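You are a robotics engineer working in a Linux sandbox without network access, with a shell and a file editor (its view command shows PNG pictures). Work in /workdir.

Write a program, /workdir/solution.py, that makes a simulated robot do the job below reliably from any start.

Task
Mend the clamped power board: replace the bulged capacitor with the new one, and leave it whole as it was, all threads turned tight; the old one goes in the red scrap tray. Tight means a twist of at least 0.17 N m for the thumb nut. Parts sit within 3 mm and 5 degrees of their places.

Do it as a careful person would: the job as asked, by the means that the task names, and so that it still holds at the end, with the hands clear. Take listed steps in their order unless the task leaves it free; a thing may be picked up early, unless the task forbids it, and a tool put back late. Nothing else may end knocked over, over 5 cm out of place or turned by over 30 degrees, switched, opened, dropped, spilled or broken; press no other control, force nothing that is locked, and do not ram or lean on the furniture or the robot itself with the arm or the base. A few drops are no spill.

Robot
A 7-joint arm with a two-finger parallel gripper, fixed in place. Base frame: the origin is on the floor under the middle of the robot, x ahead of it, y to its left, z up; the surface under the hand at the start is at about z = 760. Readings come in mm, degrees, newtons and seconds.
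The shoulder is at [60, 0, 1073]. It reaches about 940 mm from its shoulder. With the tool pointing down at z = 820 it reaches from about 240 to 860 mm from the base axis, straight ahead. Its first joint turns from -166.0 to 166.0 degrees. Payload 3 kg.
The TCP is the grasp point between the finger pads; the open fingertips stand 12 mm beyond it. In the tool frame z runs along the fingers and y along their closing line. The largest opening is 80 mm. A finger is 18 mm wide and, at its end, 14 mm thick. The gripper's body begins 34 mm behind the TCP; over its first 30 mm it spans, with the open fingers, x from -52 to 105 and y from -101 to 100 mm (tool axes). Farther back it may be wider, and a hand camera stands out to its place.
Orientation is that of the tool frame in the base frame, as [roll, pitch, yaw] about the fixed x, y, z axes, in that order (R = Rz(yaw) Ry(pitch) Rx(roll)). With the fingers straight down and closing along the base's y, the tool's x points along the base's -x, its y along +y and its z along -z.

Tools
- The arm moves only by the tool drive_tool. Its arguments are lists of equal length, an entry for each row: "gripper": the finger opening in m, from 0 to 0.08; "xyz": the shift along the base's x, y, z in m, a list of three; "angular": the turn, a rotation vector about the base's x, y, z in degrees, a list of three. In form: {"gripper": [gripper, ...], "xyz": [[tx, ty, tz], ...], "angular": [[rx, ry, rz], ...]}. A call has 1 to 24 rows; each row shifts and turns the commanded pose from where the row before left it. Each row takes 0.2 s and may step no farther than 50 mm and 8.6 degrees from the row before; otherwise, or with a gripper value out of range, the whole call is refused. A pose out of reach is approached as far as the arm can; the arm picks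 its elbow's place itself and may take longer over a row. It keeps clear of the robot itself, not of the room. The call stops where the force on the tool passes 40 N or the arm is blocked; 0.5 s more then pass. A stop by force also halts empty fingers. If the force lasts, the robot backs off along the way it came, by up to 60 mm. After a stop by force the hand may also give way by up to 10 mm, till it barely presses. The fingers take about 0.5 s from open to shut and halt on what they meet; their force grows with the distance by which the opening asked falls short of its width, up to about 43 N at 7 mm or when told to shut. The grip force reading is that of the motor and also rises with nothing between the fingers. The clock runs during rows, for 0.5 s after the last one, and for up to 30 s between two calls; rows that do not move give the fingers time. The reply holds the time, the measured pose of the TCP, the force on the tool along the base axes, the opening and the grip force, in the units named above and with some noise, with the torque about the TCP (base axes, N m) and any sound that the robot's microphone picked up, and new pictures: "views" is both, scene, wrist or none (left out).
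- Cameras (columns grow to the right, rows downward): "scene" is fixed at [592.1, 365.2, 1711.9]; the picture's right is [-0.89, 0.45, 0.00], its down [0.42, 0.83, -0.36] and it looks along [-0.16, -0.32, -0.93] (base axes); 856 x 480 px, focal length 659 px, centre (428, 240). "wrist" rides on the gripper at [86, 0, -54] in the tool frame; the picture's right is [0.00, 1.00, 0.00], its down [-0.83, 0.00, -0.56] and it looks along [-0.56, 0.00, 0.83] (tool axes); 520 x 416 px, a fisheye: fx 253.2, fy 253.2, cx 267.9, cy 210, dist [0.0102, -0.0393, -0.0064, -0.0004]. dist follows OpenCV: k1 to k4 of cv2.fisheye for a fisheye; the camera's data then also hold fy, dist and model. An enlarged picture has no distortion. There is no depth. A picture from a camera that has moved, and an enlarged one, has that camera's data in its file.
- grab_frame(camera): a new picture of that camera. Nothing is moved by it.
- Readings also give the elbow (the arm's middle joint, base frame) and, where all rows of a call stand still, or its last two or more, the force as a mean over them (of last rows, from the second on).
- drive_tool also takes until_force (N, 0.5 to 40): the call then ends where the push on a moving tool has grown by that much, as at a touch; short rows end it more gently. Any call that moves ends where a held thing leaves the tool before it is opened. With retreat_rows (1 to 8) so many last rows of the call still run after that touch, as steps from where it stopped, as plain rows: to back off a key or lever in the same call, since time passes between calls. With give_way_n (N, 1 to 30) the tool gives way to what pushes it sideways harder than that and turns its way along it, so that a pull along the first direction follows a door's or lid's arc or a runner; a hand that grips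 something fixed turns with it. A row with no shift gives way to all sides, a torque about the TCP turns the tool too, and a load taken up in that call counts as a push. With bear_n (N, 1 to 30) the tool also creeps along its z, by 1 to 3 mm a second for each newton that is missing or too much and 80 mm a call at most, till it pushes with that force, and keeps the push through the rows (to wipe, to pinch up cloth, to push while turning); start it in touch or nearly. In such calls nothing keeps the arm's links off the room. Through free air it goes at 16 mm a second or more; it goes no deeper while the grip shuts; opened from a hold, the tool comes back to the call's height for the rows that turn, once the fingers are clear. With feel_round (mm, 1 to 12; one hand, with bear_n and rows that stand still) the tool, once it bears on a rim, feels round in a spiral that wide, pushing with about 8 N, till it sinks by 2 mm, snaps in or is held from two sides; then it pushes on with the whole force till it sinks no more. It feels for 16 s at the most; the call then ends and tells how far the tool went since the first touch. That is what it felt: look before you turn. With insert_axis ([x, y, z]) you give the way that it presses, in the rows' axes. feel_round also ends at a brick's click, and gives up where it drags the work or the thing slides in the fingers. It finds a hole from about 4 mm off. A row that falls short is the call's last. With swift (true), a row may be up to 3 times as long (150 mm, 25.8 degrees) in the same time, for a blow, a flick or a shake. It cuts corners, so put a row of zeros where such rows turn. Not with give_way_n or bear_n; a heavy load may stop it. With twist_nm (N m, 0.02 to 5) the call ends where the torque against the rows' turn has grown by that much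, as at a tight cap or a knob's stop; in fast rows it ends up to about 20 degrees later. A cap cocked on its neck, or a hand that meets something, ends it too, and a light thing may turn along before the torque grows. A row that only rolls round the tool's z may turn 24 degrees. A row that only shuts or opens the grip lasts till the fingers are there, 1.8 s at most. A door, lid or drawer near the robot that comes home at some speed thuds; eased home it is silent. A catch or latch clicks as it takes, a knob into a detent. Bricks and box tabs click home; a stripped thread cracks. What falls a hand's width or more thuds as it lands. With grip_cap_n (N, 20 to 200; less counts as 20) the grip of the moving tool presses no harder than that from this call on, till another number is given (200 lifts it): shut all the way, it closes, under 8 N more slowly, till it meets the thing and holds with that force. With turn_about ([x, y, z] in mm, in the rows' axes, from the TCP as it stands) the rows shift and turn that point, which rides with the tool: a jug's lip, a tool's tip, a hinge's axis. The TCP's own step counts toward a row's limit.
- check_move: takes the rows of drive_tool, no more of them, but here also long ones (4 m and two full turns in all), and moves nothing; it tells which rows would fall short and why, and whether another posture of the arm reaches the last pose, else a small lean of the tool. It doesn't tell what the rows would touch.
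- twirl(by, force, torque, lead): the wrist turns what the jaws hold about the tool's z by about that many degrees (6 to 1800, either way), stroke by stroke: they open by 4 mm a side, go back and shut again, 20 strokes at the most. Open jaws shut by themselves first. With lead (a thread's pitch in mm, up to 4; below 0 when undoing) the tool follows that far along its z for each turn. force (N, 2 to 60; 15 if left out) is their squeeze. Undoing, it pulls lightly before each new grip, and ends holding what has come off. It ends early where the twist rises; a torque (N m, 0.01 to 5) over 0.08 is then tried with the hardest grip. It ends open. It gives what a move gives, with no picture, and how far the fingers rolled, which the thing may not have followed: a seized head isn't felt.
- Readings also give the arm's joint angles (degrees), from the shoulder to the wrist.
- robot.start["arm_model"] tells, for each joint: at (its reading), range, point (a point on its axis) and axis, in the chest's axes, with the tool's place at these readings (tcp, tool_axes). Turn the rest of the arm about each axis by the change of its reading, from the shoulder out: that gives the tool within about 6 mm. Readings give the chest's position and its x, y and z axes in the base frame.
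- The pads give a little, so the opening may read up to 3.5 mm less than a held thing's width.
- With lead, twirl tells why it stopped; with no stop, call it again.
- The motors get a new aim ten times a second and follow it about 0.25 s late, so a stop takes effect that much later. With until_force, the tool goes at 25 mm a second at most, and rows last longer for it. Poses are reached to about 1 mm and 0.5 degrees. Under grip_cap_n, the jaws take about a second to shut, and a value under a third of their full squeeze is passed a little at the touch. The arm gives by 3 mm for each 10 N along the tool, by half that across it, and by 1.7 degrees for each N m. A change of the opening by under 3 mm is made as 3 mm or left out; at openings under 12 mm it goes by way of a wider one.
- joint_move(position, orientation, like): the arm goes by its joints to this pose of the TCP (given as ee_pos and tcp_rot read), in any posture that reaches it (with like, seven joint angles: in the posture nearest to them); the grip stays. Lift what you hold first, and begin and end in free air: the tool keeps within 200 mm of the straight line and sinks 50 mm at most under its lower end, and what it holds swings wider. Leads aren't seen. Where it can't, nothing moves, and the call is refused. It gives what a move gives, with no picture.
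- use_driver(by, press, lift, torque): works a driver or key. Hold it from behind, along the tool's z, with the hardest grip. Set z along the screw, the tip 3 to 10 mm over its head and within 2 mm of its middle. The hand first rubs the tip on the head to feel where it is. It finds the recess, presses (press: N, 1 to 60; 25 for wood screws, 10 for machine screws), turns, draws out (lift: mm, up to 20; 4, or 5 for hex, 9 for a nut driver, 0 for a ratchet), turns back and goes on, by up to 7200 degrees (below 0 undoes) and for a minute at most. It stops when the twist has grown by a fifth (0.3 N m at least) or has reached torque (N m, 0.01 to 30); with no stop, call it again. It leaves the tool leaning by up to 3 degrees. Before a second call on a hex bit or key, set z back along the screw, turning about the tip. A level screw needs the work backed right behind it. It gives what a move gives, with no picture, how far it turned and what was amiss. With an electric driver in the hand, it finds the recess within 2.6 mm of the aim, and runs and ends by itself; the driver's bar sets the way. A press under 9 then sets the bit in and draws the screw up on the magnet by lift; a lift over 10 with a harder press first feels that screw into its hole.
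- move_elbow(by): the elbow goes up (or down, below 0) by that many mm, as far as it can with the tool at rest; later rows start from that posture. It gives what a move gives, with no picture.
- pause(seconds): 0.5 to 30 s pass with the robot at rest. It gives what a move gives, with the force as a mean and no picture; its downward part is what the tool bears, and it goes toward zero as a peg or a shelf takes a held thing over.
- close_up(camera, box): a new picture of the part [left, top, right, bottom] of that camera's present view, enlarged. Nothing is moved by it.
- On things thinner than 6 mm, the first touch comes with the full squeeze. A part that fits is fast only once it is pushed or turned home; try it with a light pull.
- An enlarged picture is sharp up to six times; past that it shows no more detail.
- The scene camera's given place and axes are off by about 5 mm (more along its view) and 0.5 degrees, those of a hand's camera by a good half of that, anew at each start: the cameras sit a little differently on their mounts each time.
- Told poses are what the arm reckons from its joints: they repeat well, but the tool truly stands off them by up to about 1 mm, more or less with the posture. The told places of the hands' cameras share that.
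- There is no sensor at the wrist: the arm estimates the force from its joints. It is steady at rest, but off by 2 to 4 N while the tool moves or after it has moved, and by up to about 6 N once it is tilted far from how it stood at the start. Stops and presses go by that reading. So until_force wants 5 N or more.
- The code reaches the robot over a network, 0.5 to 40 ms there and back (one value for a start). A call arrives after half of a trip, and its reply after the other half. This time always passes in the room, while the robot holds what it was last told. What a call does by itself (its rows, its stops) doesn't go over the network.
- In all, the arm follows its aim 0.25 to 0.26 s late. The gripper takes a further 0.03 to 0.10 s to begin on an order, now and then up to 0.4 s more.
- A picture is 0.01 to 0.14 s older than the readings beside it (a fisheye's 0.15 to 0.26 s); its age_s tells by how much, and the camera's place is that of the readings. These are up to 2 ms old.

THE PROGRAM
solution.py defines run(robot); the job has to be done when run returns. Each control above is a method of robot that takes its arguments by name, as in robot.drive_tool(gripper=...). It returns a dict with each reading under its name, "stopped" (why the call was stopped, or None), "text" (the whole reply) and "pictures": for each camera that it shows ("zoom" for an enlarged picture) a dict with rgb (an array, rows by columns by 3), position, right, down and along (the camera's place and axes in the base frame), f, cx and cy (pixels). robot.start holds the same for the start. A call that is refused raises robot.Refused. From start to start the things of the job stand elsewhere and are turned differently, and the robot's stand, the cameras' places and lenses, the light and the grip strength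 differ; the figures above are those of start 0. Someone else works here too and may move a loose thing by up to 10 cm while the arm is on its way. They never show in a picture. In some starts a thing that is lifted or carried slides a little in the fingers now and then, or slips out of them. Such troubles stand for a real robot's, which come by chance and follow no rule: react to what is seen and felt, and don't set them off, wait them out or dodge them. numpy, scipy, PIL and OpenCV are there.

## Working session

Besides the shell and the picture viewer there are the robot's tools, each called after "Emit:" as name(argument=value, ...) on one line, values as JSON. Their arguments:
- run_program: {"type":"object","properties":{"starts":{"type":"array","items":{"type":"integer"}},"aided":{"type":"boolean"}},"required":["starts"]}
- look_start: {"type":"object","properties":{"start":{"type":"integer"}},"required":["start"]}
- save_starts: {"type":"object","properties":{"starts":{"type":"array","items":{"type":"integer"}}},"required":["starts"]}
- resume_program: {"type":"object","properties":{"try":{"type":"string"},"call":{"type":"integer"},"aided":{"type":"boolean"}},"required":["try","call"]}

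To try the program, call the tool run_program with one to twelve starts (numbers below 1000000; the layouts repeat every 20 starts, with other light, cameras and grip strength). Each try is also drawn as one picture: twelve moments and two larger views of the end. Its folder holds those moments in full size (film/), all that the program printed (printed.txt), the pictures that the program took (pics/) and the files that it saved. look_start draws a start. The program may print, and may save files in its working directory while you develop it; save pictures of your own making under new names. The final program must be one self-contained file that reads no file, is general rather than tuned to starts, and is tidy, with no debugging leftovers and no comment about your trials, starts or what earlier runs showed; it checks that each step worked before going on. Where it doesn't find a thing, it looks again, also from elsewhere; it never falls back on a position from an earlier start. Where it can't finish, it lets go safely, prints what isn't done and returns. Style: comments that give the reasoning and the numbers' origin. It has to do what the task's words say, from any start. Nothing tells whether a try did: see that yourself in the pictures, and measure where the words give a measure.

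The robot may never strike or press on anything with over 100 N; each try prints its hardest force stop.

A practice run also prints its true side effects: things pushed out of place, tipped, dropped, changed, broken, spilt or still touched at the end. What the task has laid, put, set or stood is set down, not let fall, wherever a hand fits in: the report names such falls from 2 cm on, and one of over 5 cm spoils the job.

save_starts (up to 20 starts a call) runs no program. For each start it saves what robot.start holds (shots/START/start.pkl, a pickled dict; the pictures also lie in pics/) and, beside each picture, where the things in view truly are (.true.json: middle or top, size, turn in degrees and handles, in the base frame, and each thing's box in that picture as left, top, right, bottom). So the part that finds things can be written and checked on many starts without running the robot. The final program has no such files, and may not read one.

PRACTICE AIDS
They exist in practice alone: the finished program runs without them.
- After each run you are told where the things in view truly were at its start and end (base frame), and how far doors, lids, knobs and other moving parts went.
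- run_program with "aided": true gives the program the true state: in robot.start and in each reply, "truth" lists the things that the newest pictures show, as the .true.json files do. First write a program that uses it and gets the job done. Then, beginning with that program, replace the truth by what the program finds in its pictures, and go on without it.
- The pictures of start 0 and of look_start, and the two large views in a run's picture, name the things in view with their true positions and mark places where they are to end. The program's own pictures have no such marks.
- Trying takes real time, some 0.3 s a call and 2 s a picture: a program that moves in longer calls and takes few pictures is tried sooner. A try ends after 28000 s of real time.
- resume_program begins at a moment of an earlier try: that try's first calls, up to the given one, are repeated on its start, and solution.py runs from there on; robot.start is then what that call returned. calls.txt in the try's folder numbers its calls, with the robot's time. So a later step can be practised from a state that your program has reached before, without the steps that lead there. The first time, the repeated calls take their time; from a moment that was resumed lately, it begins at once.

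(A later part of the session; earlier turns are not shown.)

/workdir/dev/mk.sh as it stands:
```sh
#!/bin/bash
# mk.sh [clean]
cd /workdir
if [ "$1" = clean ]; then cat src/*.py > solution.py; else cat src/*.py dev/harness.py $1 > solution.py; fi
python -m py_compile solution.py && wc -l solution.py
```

```bash
cd /workdir; dev/mk.sh clean; cat src/g_worker.py
```

```text
1741 solution.py


# ---------------------------------------------------------------- handling the parts

class Worker:
    """Finds, takes and sets down the parts, wherever and however they lie."""

    CROSSING = 100.0    # with its lowest point this far over the table, the hand clears the nuts
    HIGH = 265.0        # and at this height the cabinet
    FREE = 330.0        # a move by the joints may sink by 50 mm, so it is made this high
    PLAY = 9.0          # the fingers open this much wider than what they take

    def __init__(self, robot):
        self.robot, self.arm, self.bench = robot, Arm(robot), Bench()
        self.overviews = []
        self.goal, self.shunned = None, []

    # ------------------------------------------------------------ getting about

    def way_to(self, goal):
        """The ends of a free way across, to be reached by going straight up and left straight down."""
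        arm, part = self.arm, self.arm.held
        points = np.vstack([hand_points(arm.opening)] + ([part.in_hand(part.points)] if part else []))
        solids = self.bench.solids(part)
        for floor in (self.CROSSING, self.HIGH):
            ends = [p.shifted(UP * max(0, TABLE + floor - p(points)[:, 2].min())) for p in (arm.pose, goal)]
            across = arm.path(*ends, 32.0)
            if self.bench.gaps(np.array([p(points) for p in across[1:]]), solids).min() > 5:
                down = self.bench.gaps(np.array([p(HAND) for p in arm.path(ends[1], goal, 15.0)]), solids)
                # At most goals the hand is to go on a little.
                stops = [*across[::3], ends[1], goal, goal * Pose((0, 0, 35))]
                return ends if down.min() > 1.5 and arm.reaches(stops) else None
        return None

    def travel(self, choices):
        """Goes to the cheapest goal that can be reached. A choice is (cost, goal, ...); gives the one taken.
        Goals like those at which there was trouble cost more, so that a new try goes another way."""
        arm, refused = self.arm, []

        def likes(goal, others):
            return sum(np.all(np.less(goal.gap_to(other), (30, 12))) for other in others)

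        arm.keep_elbow_up()
        for choice in sorted(choices, key=lambda c: c[0] + arm.strain(c[1]) + 5 * likes(c[1], self.shunned)):
            self.goal = goal = choice[1]
            if len(refused) > 40 or likes(goal, refused):
                continue
            way = self.way_to(goal)
            if way is None:
                refused.append(goal)
                continue
            arm.rise_to(way[0].p[2])
            arm.go(way[1])
            arm.keep_elbow_up()
            if way[1].p[2] > goal.p[2] + 2 and arm.feel_to(goal.p, force=10.0) > 4:
                raise Trouble("the hand met something on its way down")
            return choice
        raise Blocked("the hand can't get there")

    def stand_clear(self):
        """Lifts the hand over everything, and takes up the usual posture in front of the board."""
        arm, board = self.arm, self.bench.board
        try:
            arm.rise_to(TABLE + self.FREE)
            arm.turn_wrist_back()
            arm.unwind(hand_at(board((0, -30, self.FREE)), board.yaw - 90))
        except Trouble as trouble:
            print(f"While standing clear: {trouble}.")

    def view_from(self, point, heading, swing=180, height=55.0):
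        """Brings the camera to point's side toward heading, or up to swing degrees from that."""
        z = max(point[2] + height, TABLE + self.CROSSING + TIP)
        self.travel([(0.04 * (abs(turn) + up) + 0.12 * np.hypot(x, y),
                      hand_at([*point[:2], z + up], heading + turn) * Pose((-x, y, 0)))
                     for turn, x, y, up in product(range(-swing, swing + 1, 30), (0, 45, 90), (0, -60, 60), (0, 50))])

    def overview(self, x=0.0):
        """From here the hand's camera takes in the board and 400 mm of table to each side."""
        board = self.bench.board
        self.view_from(board((x, -15, 0)), board.yaw - 90, swing=30, height=self.HIGH + 15)
        return self.arm.look()

    def remember(self, x=0.0):
        """Keeps an overview, to tell later what has changed. The tray and the holder are loose too."""
        self.arm.opening = 20.0
        view = self.overview(x)
        self.overviews.append((self.arm.pose, view))
        self.find_vessels(view)
        return view

    def find_vessels(self, view):
        bench = self.bench
        tray = find_reddish(view, bench.board.p, 0.7 * TRAY_RIM, TRAY_SIDES)
        if tray and bench.tray:
            # It is first seen from close by, where its sides can't be mixed up.
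            tray = upright(tray.p, bench.tray.yaw + wrap(4 * (tray.yaw - bench.tray.yaw)) / 4)
        bench.tray = tray or bench.tray
        bench.holder = find_reddish(view, bench.board.p, HOLDER_TOP, HOLDER_SIDES) or bench.holder

    # ------------------------------------------------------------ finding a part

    def measure(self, shape, guess, slack, reach, radius=22.0, under=6.0):
        """Fits shape to a close-up round guess, from which it may be up to reach mm away."""
        view = self.arm.look_at(guess((0, 0, -under)), radius + reach / 2)
        return Fit([view], shape, best_shift(view, shape, guess, reach)[0], slack)

    def picture_of(self, part, pose, margin):
        return self.arm.look_at(pose(part.middle), part.height / 2 + margin) if part.round else self.arm.look()

    def face(self, part, pose):
        """Looks from the table's front; at the bar, from its side."""
        front = self.bench.board.yaw - 90
        heading = front if part.round else front + wrap(2 * (pose.yaw - 90 - front)) / 2
        self.view_from(pose(part.middle), heading, height=55.0 if part.round else 75.0)

    def is_still_at(self, part, pose):
        """The part's pose if it lies about as expected."""
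        self.face(part, pose)
        view = self.picture_of(part, pose, 24.0)
        starts = (pose, best_shift(view, part.shape, pose, 12)[0])
        fit = best_of(part.fit([view], start, 3, 2, 1, 3) for start in starts)
        return fit.pose if fit.share > 0.65 else None

    def recognise(self, part, place):
        """The part's pose if it lies near place in any way. Clutter can pass for it from one side,
        so it has to show from others too; that also tells a capacitor's top from its foot."""
        arm, middle = self.arm, place(part.middle)
        self.face(part, place)
        views, starts = [self.picture_of(part, place, 45.0)], []
        sight = middle - views[0].camera.p
        for R, level in product(part.attitudes(place.yaw), range(0, 76, 15)):
            guess = part.laid(R, np.array([*middle[:2], TABLE + level]))
            guess = guess.shifted([*sight[:2] * (guess(part.middle) - middle)[2] / sight[2], 0])
            if self.gap_round(part, guess) < 25:
                starts.append(best_shift(views[0], part.shape, guess, 35))
        starts = [pose for pose, _ in sorted(starts, key=lambda start: -start[1]) if self.gap_round(part, pose) < 14][:30]
        fits = [part.fit(views, pose, 4, 8, 10, 10) for pose in starts]
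        fits = sorted((fit for fit in fits if self.could_be(part, fit.pose)), key=lambda fit: -fit.share)[:6]
        if not fits or fits[0].share < 0.45:
            return None
        heading = heading_of(arm.pose)
        for turn in (110, -110):
            try:
                self.view_from(fits[0].pose(part.middle), heading + turn, swing=60)
            except Trouble:
                continue
            views.append(self.picture_of(part, fits[0].pose, 30.0))
        starts = [fit.pose for fit in fits] + [part.overturned(fit.pose) for fit in fits if not part.two_faced]
        fits = [part.fit(views, pose, 3, 4, 6, 6, reaches=(28, 20, 14, 10, 7, 5, 3, 3, 2)) for pose in starts]
        fit = best_of(part.shaken(views, fit) for fit in sorted(fits, key=lambda fit: -fit.share)[:4])
        # Clutter gets up to half of an outline right, a part itself two thirds and more.
        return fit.pose if fit.share > 0.57 and self.could_be(part, fit.pose) else None

    def gap_round(self, part, pose):
        """How far the part would be from the nearest thing that it could rest on."""
        return self.bench.gaps(pose(part.points), self.bench.solids(part)).min()

    def could_be(self, part, pose):
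        """Not if that would be in mid-air, or inside the table, the board or something else that is known."""
        bench = self.bench
        on_stud = part in bench.nuts and np.linalg.norm(pose.p - part.home.p) < 12
        free = on_stud or bench.gaps(pose(part.middle), bench.solids(part)) > -1
        # The holder counts as solid, so a capacitor in its recess is 8 mm inside it.
        return free and pose(part.points)[:, 2].min() > TABLE - 4 and -9 < self.gap_round(part, pose) < 14

    def places_to_search(self, part):
        """Under where it was last, then wherever the table differs from how it looked before."""
        board = self.bench.board
        level = upright((0, 0, 0), part.pose.yaw).R
        spot = part.pose(part.middle)
        for height in (PCB_TOP, BAR_TOP) if self.bench.over_board(part) else (0.0,):
            yield part.laid(level, np.array([*spot[:2], TABLE + height]))
        footprint = ring(7, (0,), 8) if part.round else grid(np.linspace(-100, 100, 30), (-2, 2))
        for tool, before in (self.overviews[-1], *self.overviews[2::-1]):
            self.arm.opening = 20.0
            self.travel([(0, tool)])
            self.arm.settle(tool)
            view = self.arm.look()
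            self.find_vessels(view)
            changes = find_changes(before, view, board, footprint, (0,) if part.round else range(0, 180, 3))
            # What falls, rolls or is pushed aside mostly stays near.
            changes = sorted(changes, key=lambda change: np.linalg.norm((change[1].p - spot)[:2]) / 400 - change[0])
            yield from (part.laid(pose.R, pose.p - UP * 10) for _, pose in changes)

    def find(self, part):
        self.arm.opening = 60.0
        pose = None if part.lost else self.is_still_at(part, part.pose)
        if pose is None:
            part.lost, tried = True, []
            for place in self.places_to_search(part):
                if any(np.all(np.less(place.gap_to(other), (15, 8 if not part.round else 999))) for other in tried):
                    continue
                tried.append(place)
                self.arm.opening = 60.0
                try:
                    pose = self.recognise(part, place)
                except Trouble:
                    continue
                if pose:
                    break
            else:
                raise Missing(f"the {part.name} isn't to be found")
        part.pose, part.lost = part.named_anew(part.on_top(pose)), False
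        if part is self.bench.new and part.pose.tilt < 45:
            self.find_stripe(part)

    def find_stripe(self, cap):
        """Goes round an upright capacitor until its stripe shows."""
        for side in (-90, 0, 180, 90, -135, -45, 45, 135):
            self.view_from(cap.pose.p, cap.pose.yaw + side, swing=30)
            view = self.picture_of(cap, cap.pose, 8.0)
            near = bearing(cap.pose.inverse()(view.camera.p))
            fits = [Fit([view], keyed_cap_shape, cap.pose * upright((0, 0, 0), near + 90 + spin), (1, 1, 0.5, 0.5, 0.5, 5))
                    for spin in range(-40, 41, 5)]
            fit = max(fits, key=lambda f: f.shares.get("stripe", 0) + f.share)
            # A glint has edges too, but only the stripe is grey all across: far greener than the blue sleeve.
            stripe, beside = (np.median(view.colours(fit.pose(np.array(
                [polar(12.43, a - 90, z) for a in angles for z in range(-25, -4, 3)])))[0][:, 1])
                for angles in (range(-14, 15, 4), (-34, -29, -24, 24, 29, 34)))
            if fit.shares.get("stripe", 0) > 0.6 and stripe > 1.25 * beside:
                cap.pose = fit.pose
                return
        raise Trouble("the capacitor's stripe isn't to be seen")

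    # ------------------------------------------------------------ taking and setting down

    def refit(self, part, guess, slack, others):
        """Measures a part that lies in or just under the fingers. If it doesn't show clearly at
        guess, the fit is begun again from the other poses."""
        shape = keyed_cap_shape if part is self.bench.new and part.hold.use == "fitting" else part.shape
        views = [self.picture_of(part, guess, 16.0)]
        fit = Fit(views, shape, guess, slack)
        if fit.share < 0.75:
            fit = best_of([fit] + [Fit(views, shape, pose, slack) for pose in others])
        if not part.round:
            # The wide picture places the bar roughly, close-ups of its two holes finely.
            views += [self.arm.look_at(fit.pose((x, 0, 0)), 16.0) for x in (-STUD_X, STUD_X)]
            fit.pose = Fit(views, shape, fit.pose, slack).pose
        return best_of([fit])

    def take(self, part, holds=None):
        """Takes the part in the fitting hold if there is room for that, else as best it can."""
        arm, bench = self.arm, self.bench
        solids, choices = bench.solids(part), []
        bonus = {"fitting": 20, "raising": 12 * (part is bench.new), "moving": 0}
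        # Taken end to end, a capacitor gets more play, in case its pins are at the other end.
        wishes = [(hold.cost - bonus[hold.use] + 8 * (play < self.PLAY), hold, play + 6 * (hold.width > part.width))
                  for hold, play in product(holds or part.holds(part.pose), (self.PLAY, 4.0))]
        for cost, hold, play in sorted(wishes, key=lambda wish: wish[0] + arm.strain(part.pose * wish[1].tool)):
            tool = part.pose * hold.tool
            room = bench.room(tool, hold.width, play, solids) if len(choices) < 80 else -np.inf
            if room > 0:
                choices.append((cost - room, tool * Pose((0, 0, -32)), hold, play))
        if not choices:
            self.push_out(part)
            raise Trouble(f"there was no room for the fingers at the {part.name}")
        arm.opening = 40.0
        _, _, part.hold, play = self.travel(choices)
        arm.opening = part.hold.width + play
        if not part.mounted:
            # A last look from close by, as it may have been moved while the hand was on its way.
            around = [part.pose.shifted(by) for by in grid((-3, -1.5, 0, 1.5, 3), (-3, -1.5, 0, 1.5, 3))]
            fit = self.refit(part, part.pose, part.slack(part.pose, 2, 0.5, 0.3, 1), around)
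            if fit.share > part.least_share:
                part.pose = part.on_top(fit.pose)
            elif not part.missed:
                # If it is found again and still doesn't show from here, something hides it.
                part.missed = True
                raise Trouble(f"the {part.name} isn't where it was a moment ago")
        part.mounted = part.missed = False
        tool = part.pose * part.hold.tool
        arm.settle(tool * Pose((0, 0, -28)))
        if arm.feel_to(tool.p, force=8.0, way=tool.R[:, 2]) > 3:
            raise Trouble(f"the fingers landed on something at the {part.name}")
        self.lift(part)

    def lift(self, part):
        """Shuts the fingers on the part, checks its width, and draws it out of its place."""
        arm = self.arm
        # Pins bear what it takes to press them home, but needn't bear the full grip.
        arm.grip(0.0, grip_cap_n=200 if part.two_faced or part.hold.width == part.width else 20)
        # A bar that was propped up may turn its diagonal to the pads. If the part reads any
        # wider, something else is caught with it.
        widest = part.hold.width + 0.5 if part.round else np.hypot(part.width, part.height)
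        if not part.hold.width - 4 < arm.reply["width"] < widest:
            arm.grip(part.hold.width + self.PLAY)
            raise Trouble(f"the fingers missed the {part.name}")
        # Shutting centres it between the pads.
        part.in_hand = arm.pose.inverse() * part.pose
        part.in_hand.p[1] -= part.in_hand(part.middle)[1]
        arm.held = part
        # A capacitor leaves its socket at some 13 N; what takes much more is caught.
        if arm.shift(UP * 22, 3.0, until_force=30):
            self.release(part)
            raise Trouble(f"the {part.name} is stuck")

    def release(self, part):
        arm = self.arm
        part.pose, part.fell, arm.held = arm.pose * part.in_hand, False, None
        arm.grip(part.hold.width + 3)
        arm.grip(part.hold.width + self.PLAY)
        arm.shift(-30 * arm.pose.R[:, 2])

    def check_hold(self, part):
        """Measures how the part sits in the fingers now. It may have slid or tipped between the pads."""
        arm = self.arm
        arm.steady()
        slid = [(arm.pose * Pose((x, 0, 0), turned("y", pitch)) * part.in_hand).shifted(-UP * sunk)
                for sunk, x, pitch in product(np.arange(-1.5, 13, 1.5), (0, -3, 3), (0, -5, 5))]
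        fit = self.refit(part, arm.pose * part.in_hand, (3, 3, 3, 2, 2, 2) if part.round else (3, 1, 3, 0.5, 2, 0.5), slid)
        if fit.share < part.least_share:
            part.hold = part.hold._replace(use="unknown")
            raise Trouble(f"the {part.name} doesn't show in the fingers as it should")
        part.in_hand = arm.pose.inverse() * fit.pose
        # Past this the hand would have to lean into its neighbours.
        if part.in_hand.gap_to(part.hold.tool.inverse())[1] > 8:
            part.hold = part.hold._replace(tool=part.in_hand.inverse(), use="moving")
            raise Trouble(f"the {part.name} has tipped too far in the fingers")

    def seats_for(self, part, poses, over, short=2.0):
        """Choices for bringing the held part over one of these poses, with room for the hand
        till the part is no more than short mm over it."""
        solids, choices = self.bench.solids(part), []
        for cost, pose in poses:
            tool = pose * part.in_hand.inverse()
            room = self.bench.room(tool.shifted(UP * short), part.hold.width, self.PLAY, solids)
            if room > 0:
                choices.append((cost - room, over(tool), pose))
        return choices

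    def lower_into(self, part, seat, depth, force=5.0):
        """Lowers the held part into a fit that is depth mm deep. The fits have about 1.2 mm of
        play each way, so if it rests on the rim, it is tried again a little to each side."""
        arm = self.arm
        self.check_hold(part)
        for offset in ((0, 0), (0, 0), (1, 0), (-1, 0), (0, 1), (0, -1), (1, 1), (-1, -1)):
            arm.go((seat * part.in_hand.inverse()).shifted(UP * (depth + 12)), 15.0)
            self.check_hold(part)
            tool = seat * Pose((*offset, 0)) * part.in_hand.inverse()
            arm.settle(tool.shifted(UP * (depth + 3)))
            # The arm gives by up to 0.4 mm for each newton.
            if arm.feel_to(tool.p, past=1 + 0.5 * force, force=force) < min(2.5, 0.6 * depth):
                return
            arm.shift(UP * 8, 4.0)
        raise Trouble(f"the {part.name} doesn't go in")

    def spots_for(self, part, like=None):
        """Poses on the bare table where the part could lie as it lay before, or like that pose, each with a cost."""
        bench, R = self.bench, levelled((like or part.pose).R)
        free, solids = bench.free_space(part), bench.solids(part)
        places = bench.board(grid(np.arange(-300, 381, 20), np.arange(-120, 161, 5)))
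        # If this hold is only good for moving it, there has to be room for a better one next time.
        wanted = ("fitting", "raising") if part is bench.new else ("fitting",)
        better = [hold for hold in part.holds(Pose(R=R)) if hold.use in wanted and part.hold.use != "fitting"]
        better = sorted(better, key=lambda hold: hold.cost)[:4]
        for heading in range(0, 360, 45):
            turn = wrap(bench.board.yaw + heading - heading_of(Pose(R=R) * part.in_hand.inverse()))
            shape = part.laid(turned("z", turn) @ R, np.zeros(3))
            space = free(places[:, None] + shape(part.points)).min(axis=1)
            costs = 0.02 * np.linalg.norm(places - part.pose(part.middle), axis=1) - 0.3 * np.minimum(space, 36)
            ranking = costs + 0.1 * np.maximum(0, 380 - np.hypot(*places.T[:2]))
            for i in [i for i in np.argsort(ranking) if space[i] > 15][:120:4]:
                pose, cost = shape.shifted(places[i]), costs[i] + 0.01 * abs(turn)
                cost += min((2 * self.arm.strain(pose * hold.tool) - bench.room(pose * hold.tool, hold.width, self.PLAY, solids)
                             for hold in better), default=0)
                if cost < np.inf:
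                    yield cost, pose

    def set_down(self, part, poses):
        """Sets the held part down at the best of these poses."""
        arm, poses = self.arm, list(poses)
        # It may have slid down in the fingers by this much.
        sunk = 24.0 if part.hold.use == "unknown" else 14.0
        # In a leaning hold the fingertips may reach a little lower than the part.
        for short in (2.0, 10.0):
            choices = self.seats_for(part, poses, lambda tool: tool.shifted(UP * (sunk + 6)), short)
            if choices:
                break
        pose = self.travel(choices)[2]
        if arm.feel_to((pose * part.in_hand.inverse()).p, past=8.0) > sunk:
            self.bench.fixed.append(part.solid(pose))
            raise Trouble(f"the {part.name} landed on something")
        self.release(part)

    def park(self, part):
        """Gets the held part out of the hand: the new capacitor upright in its holder if the hold
        allows that, anything else on the table."""
        bench = self.bench
        if part is bench.new and part.hold.use != "unknown":
            top = bench.holder.p + UP * CAP_TOP_IN_HOLDER
            # The camera sees past the capacitor to the holder only while the hand stands back.
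            choices = self.seats_for(part, [(0, upright(top, yaw)) for yaw in range(0, 360, 15)],
                                     lambda tool: (tool * Pose((0, 0, -60))).shifted(UP * 25))
            if choices:
                seat = self.travel(choices)[2]
                recess = self.measure(recess_shape, upright(bench.holder.p + UP * HOLDER_TOP), (2, 2, 1, 0, 0, 0), 15)
                if recess.share > 0.4:
                    top = recess.pose.p + UP * (CAP_TOP_IN_HOLDER - HOLDER_TOP)
                    self.lower_into(part, Pose(top, seat.R), HOLDER_TOP + CAP_HEIGHT + PIN_LENGTH - CAP_TOP_IN_HOLDER)
                    self.release(part)
                    return
        self.set_down(part, self.spots_for(part))

    def pushes_for(self, part):
        """Choices for moving the part, with the shut fingers, to where it can be taken.
        They push it from behind, or if there is no room there, press on its top and drag it."""
        bench, corners, middle = self.bench, part.pose(part.points), part.pose(part.middle)
        solids, free = bench.solids(part), bench.free_space(part)
        floor, top = corners[:, 2].min(), corners[:, 2].max()
        holds = sorted(part.holds(part.pose), key=lambda hold: hold.cost)[:60:5]
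        for way, length in product(bench.board.yaw + np.arange(0, 360, 15), (20, 40, 70, 110)):
            frame = upright([*middle[:2], TIP], way)
            by, local = length * frame.R[:, 0], frame.inverse()(corners)
            end, rear = part.pose.shifted(by), local[np.abs(local[:, 1]) < 24, 0].min()
            # It may graze what stands beside its way, but has to stay on what it lies on.
            scrape = -min(bench.gaps(corners + t * by + UP * 3, solids).min() for t in np.linspace(0.2, 1, 5))
            if scrape > 5 or self.gap_round(part, end) > 4 or (floor < TABLE + 4 and free(end(part.middle)) < 8):
                continue
            # If no hold is sure to fit there, a move away from the cabinet is still worth a try.
            gain = max(-20 - 0.2 * by @ bench.board.R[:, 1],
                       *(bench.room(end * hold.tool, hold.width, self.PLAY, solids) for hold in holds))
            # The shut fingertips are 18 by 28 mm.
            for turn, half in ((0, 9), (180, 9), (90, 14), (-90, 14)):
                for cost, x, z in [(0, rear - half - 3, floor + 3)] + [(12, 0, top - 2)] * (length <= 40):
                    start = hand_at(frame((x, 0, z)), way + turn)
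                    room = min(bench.room(start.shifted(t * by), 0.0, 0.0, solids) for t in (0, 0.5, 1))
                    if room > 0 and gain > -19:
                        yield cost + 2 * scrape + 0.05 * length - room - gain, start.shifted(UP * 35), start, by

    def push_out(self, part):
        arm, choices = self.arm, list(self.pushes_for(part))
        if choices and not part.mounted:
            arm.opening = 0.0
            _, over, start, by = self.travel(choices)
            arm.settle(over)
            part.lost = True
            if arm.feel_to(start.p, past=1.0) < 4:
                arm.shift(by + 3 * unit(by), 3.0, until_force=10)
                part.pose = part.pose.shifted(0.7 * (arm.pose.p - start.p))
                arm.shift(UP * 5 - 2 * unit(by))

    def tip_over(self, part, toward=None):
        """A nut or bar on its edge, or a capacitor on its head, is tipped over if it stands on the
        table with room round it. Pushed from the side it would only slide, so the fingertips press
        on the edge of its top and draw that over its foot. Gives whether that was done."""
        arm, bench, corners = self.arm, self.bench, part.pose(part.points)
        if part.pose.tilt < (45 if part.two_faced else 135) or corners[:, 2].min() > TABLE + 3:
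            return False
        free, solids, middle = bench.free_space(part), bench.solids(part), part.pose(part.middle)
        tall, thick = (part.width, part.height) if part.two_faced else (part.height, part.width)
        ways, choices = bearing(part.pose.R[:, 2]) + np.arange(0, 360, 180 if part.two_faced else 45), []
        for way in ways if toward is None else ways[np.abs(wrap(ways - toward)) < 90]:
            foot = upright([*middle[:2], TABLE], way) * Pose((thick / 2, 0, 0))
            # Each of the parts falls at 30 to 35 degrees. A fingertip's edge is 9 mm from the tool's axis.
            # With the touch a sixth of its height from the edge, little friction is needed at the foot.
            swing = [foot(turned("y", angle) @ (-tall / 6, 0, tall) + (9, 0, TIP)) for angle in range(0, 43, 6)]
            space = min(free(corners + polar(reach, way, 0)).min() for reach in (-tall, tall + 5))
            for heading in (way, way + 180):
                room = min(bench.room(hand_at(point, heading), 0.0, 0.0, solids) for point in swing[::7])
                if room > 0 and space > 5:
                    choices.append((-room - 0.2 * min(space, 40), hand_at(swing[0] + UP * 8, heading), swing))
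        if choices:
            arm.opening = 0.0
            _, over, swing = self.travel(choices)
            arm.settle(over)
            if arm.feel_to(swing[0], past=4.0, force=5.0) < 3:
                # 2 mm past the touch, the arm presses with about 7 N.
                arm.drive([Pose(swing[0] + UP * 2), *map(Pose, swing)], rest=1)
            arm.shift(UP * 30)
            part.lost = True
        return bool(choices)
```

```bash
cd /workdir; cat src/h_job.py
```

```text
# ---------------------------------------------------------------- the job

class Repair(Worker):

    def __init__(self, robot):
        super().__init__(robot)
        self.tightened, self.scrappings = [], 0

    def steps(self):
        """Each step is a part, a test of how that part lies, and what to do while the test fails."""
        bench = self.bench
        (first, second), bar, old, new = bench.nuts, bench.bar, bench.old, bench.new

        def is_off(part):
            return not bench.over_board(part)

        return [("take off the first nut", first, is_off, self.take_off),
                ("take off the second nut", second, is_off, self.take_off),
                ("lift off the bar", bar, is_off, self.take_off),
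                ("put the bulged capacitor in the tray", old, self.is_scrapped, self.scrap),
                ("fit the new capacitor", new, self.is_home, self.plug_in),
                ("put the bar back", bar, self.is_home, self.lay_bar),
                ("tighten the first nut", first, self.is_tight, self.screw_on),
                ("tighten the second nut", second, self.is_tight, self.screw_on),
                ("see that the bulged capacitor is still in the tray", old, bench.in_tray, self.scrap)]

    def work_on(self, part, is_done, act):
        """Looks and acts by turns. Trouble only costs a round, as the next starts from what it sees."""
        troubles = []
        self.stand_clear()
        for attempt in range(24):
            try:
                if self.arm.held:
                    self.park(self.arm.held)
                if attempt == 0:
                    self.remember()
                if not part.mounted:
                    self.find(part)
                    if is_done(part):
                        return
                act(part)
            except (Trouble, self.robot.Refused) as trouble:
                troubles.append(str(trouble))
                if troubles.count(troubles[-1]) == getattr(trouble, "patience", 3):
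                    raise
                print(f"Trying again: {trouble}.")
                self.shunned.append(self.goal)
                # A part that may be loose in the fingers is better kept low.
                if not self.arm.held or isinstance(trouble, Blocked):
                    self.stand_clear()
        raise Trouble(f"the {part.name} doesn't get to its place")

    def let_go(self):
        """Ends with the hand empty and up. What it holds is set down, if need be right where it is."""
        arm = self.arm
        for act in (lambda part: self.set_down(part, self.spots_for(part)), self.set_down_here):
            try:
                if arm.held:
                    act(arm.held)
            except (Trouble, self.robot.Refused) as trouble:
                print(f"While letting go: {trouble}.")
        if not arm.held:
            arm.rise_to(TABLE + self.HIGH, until_force=15)

    def set_down_here(self, part):
        self.arm.feel_to(np.array([*self.arm.pose.p[:2], TABLE]))
        self.release(part)

    # ------------------------------------------------------------ the survey

    def survey(self):
        """Begins with the start's pictures. If they lead nowhere, e.g. as the arm hides the board,
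        the arm swings aside and both cameras look again."""
        arm, pictures = self.arm, self.robot.start["pictures"]
        views, failure = [View(pictures["scene"]), View(pictures["wrist"])], None
        for swing in (-50, 50, 0, None):
            for view in views:
                try:
                    self.find_board(view)
                    self.calibrate()
                    return self.take_stock()
                except Trouble as trouble:
                    failure = trouble
            if swing is not None:
                print(f"Looking again: {failure}.")
                arm.rise_to(TABLE + self.FREE)
                arm.unwind(hand_at(polar(450, swing, TABLE + self.FREE + 20), swing + 180))
                views = [arm.look(), View(self.robot.grab_frame(camera="scene")["pictures"]["scene"])]
        raise failure

    def find_board(self, view):
        """The board's rough frame: where the view suggests it, it has to show from straight above too."""
        arm, z = self.arm, TABLE + self.FREE
        # The board scores 0.7 to 0.9, the least in glare. Seen from above, nothing else reaches 0.5.
        score, board = find_board(view, (400, 0), 600, 5, np.arange(0, 360, 4))
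        if score > 0.65:
            arm.rise_to(z)
            arm.unwind(hand_at([*board((0, -30, 0))[:2], z], board.yaw - 90))
            score, board = find_board(arm.look(), board.p, 40, 2, board.yaw + np.arange(-10, 10.1))
            if score > 0.58:
                self.bench.board = board
                return
        raise Trouble("the board isn't to be seen")

    def take_stock(self):
        """Finds the tray, the new capacitor, the bare wood and the bulged capacitor."""
        bench, self.overviews = self.bench, []
        views = [self.remember(x) for x in (-160, 160, 0)]
        if not (bench.tray and bench.holder):
            raise Trouble("the red tray or the new capacitor's holder isn't to be seen")
        bench.new.pose = upright(bench.holder.p + UP * CAP_TOP_IN_HOLDER, bench.board.yaw)
        bench.plan, bench.wood = find_wood(views[-1], bench.board)
        self.find_bulged()
        # The bar needs the longest free place, so that is kept for it.
        bar = bench.bar
        bar.hold = next(hold for hold in bar.holds(bar.pose) if hold.use == "fitting")
        bar.in_hand = bar.hold.tool.inverse()
        choices = self.seats_for(bar, self.spots_for(bar), lambda tool: tool)
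        if not choices:
            raise Trouble("there is no free place for the bar")
        bar.spot = min(choices, key=lambda c: c[0] + self.arm.strain(c[1]))[2]

    def calibrate(self):
        """Seen from several sides, a nut only stays in its place if the camera's mount is right.
        This gives the mount's error, and the two studs as the arm reckons them."""
        arm, bench, sightings = self.arm, self.bench, []
        tops = [bench.board((x, 0, NUT_TOP)) for x in (STUD_X, -STUD_X)]

        def sight(i, reach):
            fit = self.measure(nut_shape, upright(tops[i]), (5, 5, 5, 0, 0, 0), reach)
            if fit.share > 0.55:
                told = fit.outlines[0].view.told
                sightings.append((i, told, told.inverse()(fit.pose.p)))
                tops[i] = fit.pose.p
            return fit.share > 0.55

        # Far off to the sides of the picture, the nuts show how the camera is rolled.
        self.travel([(0, hand_at(bench.board((0, 0, 150)), bench.board.yaw - 90))])
        for i in (0, 1):
            sight(i, 16)
        for i, headings in ((1, (-90, -170, -10)), (0, (-10, -90, -170))):
            seen = 0
            for heading in headings:
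                tool = hand_at([*tops[i][:2], TABLE + NUT_TOP + 32], bench.board.yaw + heading)
                if arm.turn_to(tool)[1] < 156 and self.way_to(tool):
                    arm.go(tool)
                    seen += sight(i, 12)
            if seen < 2:
                raise Trouble("a thumb nut doesn't show where it should be")

        def misfits(x):
            # The mount is good to about 3 mm and 0.3 degrees. Turns about the vertical can't tell
            # height, so the nuts' own height stands in. x[12] takes up an error of scale.
            terms = [x[:3] / 2.5, x[3:6] / 0.3, [(x[8] - TABLE - NUT_TOP) / 0.7, (x[11] - x[8]) / 0.3, x[12] / 0.005]]
            for i, told, seen_at in sightings:
                miss = told.nudged(x[:6]).inverse()(x[6 + 3 * i:9 + 3 * i]) - seen_at * (1 + x[12])
                depth = miss @ unit(seen_at)
                terms += [(miss - depth * unit(seen_at)) / 0.12, [depth / 0.4]]
            return np.concatenate(terms)

        x = least_squares(misfits, np.r_[np.zeros(6), tops[0], tops[1], 0], loss="soft_l1", f_scale=2, x_scale="jac").x
        studs = x[6:12].reshape(2, 3)
        if abs(np.linalg.norm(studs[0] - studs[1]) - 2 * STUD_X) > 2:
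            raise Trouble("the nuts aren't as far apart as the bar's holes")
        arm.mount_error = x[:6]
        bench.board = upright(studs.mean(axis=0) - UP * NUT_TOP, bearing(studs[0] - studs[1]))
        for nut, stud in zip(bench.nuts, studs):
            nut.pose = nut.home = upright(stud, bench.board.yaw - 90)
        bench.bar.pose = bench.bar.home = bench.board * Pose((0, 0, BAR_TOP))

    def find_bulged(self):
        """The sound capacitors are blue; the bulged one has leaked and is brown all over."""
        bench, board = self.bench, self.bench.board
        self.view_from(board((0, 0, 70)), board.yaw - 90, swing=0)
        view = self.arm.look_at(board((0, 0, 48)), 75)
        front = np.array([polar(12.4, a, z) for a in range(-140, -39, 5) for z in range(38, 60, 2)])
        blue = [np.percentile(blueness(view.colours(board(front + (x, 0, 0)))[0]), 85) for x in SOCKETS_X]
        brownest, *others = np.argsort(blue)
        if blue[others[0]] - blue[brownest] < 0.12:
            raise Trouble("no capacitor stands out as bulged")
        bench.old.pose = bench.old.home = bench.new.home = board * Pose((SOCKETS_X[brownest], 0, CAP_TOP))
        bench.fixed = [post(board, SOCKETS_X[i], CAP_WIDTH / 2, CAP_TOP) for i in others]

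    # ------------------------------------------------------------ the nuts

    @staticmethod
    def is_on_stud(nut):
        x, y, rise = nut.pose.p - nut.home.p
        return np.hypot(x, y) < 2.5 and -2 < rise < THREAD_LENGTH + 2 and nut.pose.tilt < 10

    def is_tight(self, nut):
        return nut in self.tightened and self.is_on_stud(nut) and nut.pose.p[2] < nut.home.p[2] + 2

    def turn_nut(self, nut, sign, torque):
        """Gives the nut up to two and a half turns with the hand on the stud's axis; the thread is
        M6, with a pitch of 1 mm. Gives why the turning ended and how far the fingers rolled."""
        arm = self.arm
        # The tool drifts and leans a little in the strokes, so it is set anew each time.
        arm.settle(hand_at([*nut.home.p[:2], nut.pose.p[2] + 0.5], heading_of(arm.pose)))
        why, rolled = arm.twirl(by=900 * sign, force=25, torque=torque, lead=1.0 * sign)
        nut.pose = upright([*nut.home.p[:2], nut.pose.p[2] - sign * rolled / 360], nut.home.yaw)
        if "come off" not in why:
            arm.grip(NUT_WIDTH + 14)
            fit = self.measure(nut_shape, nut.pose, (2, 2, 4, 0, 0, 0), 6)
            nut.pose = fit.pose
            if fit.share < 0.4 or not self.is_on_stud(nut):
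                raise Trouble("the nut doesn't show on its stud")
        return why, rolled

    def reach_for_stud(self, nut):
        self.arm.opening, nut.mounted = NUT_WIDTH + 14, False
        self.travel([(0.05 * abs(turn), hand_at(nut.pose.p + UP * 16, nut.home.yaw + turn)) for turn in (0, 30, -30)])

    def unscrew(self, nut):
        arm = self.arm
        self.reach_for_stud(nut)
        for _ in range(8):
            if "come off" in self.turn_nut(nut, -1, 0.6)[0]:
                nut.pose = upright(arm.pose.p - UP * 0.5, heading_of(arm.pose))
                nut.hold = Hold(nut.pose.inverse() * arm.pose, NUT_WIDTH, 0, "fitting")
                self.lift(nut)
                return
        raise Trouble("the nut doesn't come off")

    def turn_over(self, nut):
        """Turns over a nut that sits on its stud upside down. Up there it can be taken with a lean of
        60 degrees. With a lean of 30 the other way it is then stood on its edge, and tipped on from there."""
        tools = [Pose(nut.middle, turned("yz", (-60, spin)) @ OVER) for spin in range(0, 360, 15)]
        self.take(nut, [Hold(tool * Pose((0, 0, nut.depth - TIP)), NUT_WIDTH, 0, "moving") for tool in tools])
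        self.set_down(nut, self.spots_for(nut, like=Pose(R=turned("y", 30) @ OVER) * nut.in_hand))
        toward = bearing(nut.pose.R[:, 2])
        self.find(nut)
        self.tip_over(nut, toward)

    def screw_on(self, nut):
        if self.is_on_stud(nut):
            self.reach_for_stud(nut)
            for _ in range(8):
                # 0.17 N m is asked for; the pads begin to slip at about 0.35.
                was_down = nut.pose.p[2] < nut.home.p[2] + 1
                why, rolled = self.turn_nut(nut, 1, 0.26)
                if "torque asked" in why and rolled < 30 and nut.pose.p[2] < nut.home.p[2] + 1:
                    self.tightened.append(nut)
                    return
                if was_down and rolled > 800:
                    # Upside down, a nut slides over the thread and spins on the bar.
                    return self.turn_over(nut)
            raise Trouble("the nut doesn't get tight")
        if self.fetch(nut):
            top = nut.home.p + UP * THREAD_LENGTH
            seats = [(0.05 * abs(turn), upright(top, nut.home.yaw + turn - heading_of(nut.hold.tool))) for turn in (0, 30, -30)]
            seat = self.travel(self.seats_for(nut, seats, lambda tool: tool.shifted(UP * 25)))[2]
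            self.lower_into(nut, seat, STUD_TOP + NUT_HEIGHT - NUT_TOP - THREAD_LENGTH)
            self.release(nut)

    # ------------------------------------------------------------ the other parts

    @staticmethod
    def is_home(part):
        """Within 2 mm and 4 degrees: the task's bounds, less what the measuring may be off.
        The bar is the same either way round."""
        homes = [part.home] + [part.home * upright((0, 0, 0), 180)] * part.two_faced
        return any(np.all(np.less(part.pose.gap_to(home), (2.0, 4.0))) for home in homes)

    def fetch(self, part):
        """Takes the part for fitting. If it lies wrongly for that, it is brought one move
        nearer to lying right instead. Gives whether it is now held, ready to be fitted."""
        if self.tip_over(part):
            return False
        self.take(part)
        if part.hold.use != "fitting":
            self.park(part)
        return self.arm.held is part

    def take_off(self, part):
        if part in self.bench.nuts and self.is_on_stud(part):
            self.unscrew(part)
        else:
            self.take(part)
        self.park(part)

    def is_scrapped(self, old):
        """It is to be set down in the tray. If it fell in, a few tries are made to do that properly."""
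        return self.bench.in_tray(old) and (not old.fell or self.scrappings > 4)

    def scrap(self, old):
        bench, R = self.bench, levelled(old.pose.R)
        self.scrappings += 1
        self.take(old)
        self.view_from(bench.tray.p, bench.board.yaw - 90, height=180.0)
        self.find_vessels(self.arm.look())
        floor = bench.tray.p + UP * TRAY_FLOOR
        self.set_down(old, [(0.01 * abs(turn), old.laid(turned("z", turn) @ R, floor)) for turn in range(-180, 180, 30)])

    def plug_in(self, new):
        if not self.fetch(new):
            return
        self.travel(self.seats_for(new, [(0, new.home)], lambda tool: tool.shifted(UP * 55)))
        socket = self.measure(socket_shape, new.home.shifted(-UP * CAP_HEIGHT), (2, 2, 0.5, 0, 0, 0), 4, 18, 0)
        if socket.share < 0.4:
            raise Trouble("the socket doesn't show as free")
        seat = Pose([*socket.pose.p[:2], new.home.p[2]], new.home.R)
        # The socket's springs take about 15 N.
        self.lower_into(new, seat, PIN_LENGTH, force=24.0)
        self.release(new)

    def lay_bar(self, bar):
        if self.fetch(bar):
            homes = [(0, bar.home), (15, bar.home * upright((0, 0, 0), 180))]
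            seat = self.travel(self.seats_for(bar, homes, lambda tool: tool.shifted(UP * 35)))[2]
            self.lower_into(bar, seat, STUD_TOP + BAR_HEIGHT - BAR_TOP)
            self.release(bar)


def run(robot):
    repair = Repair(robot)
    steps = repair.steps()
    try:
        repair.survey()
        while steps:
            repair.work_on(*steps[0][1:])
            steps.pop(0)
        print("The board is mended.")
    except (Trouble, robot.Refused) as trouble:
        print(f"Stopped: {trouble}. Not done: " + "; ".join(step[0] for step in steps) + ".")
    repair.let_go()
```

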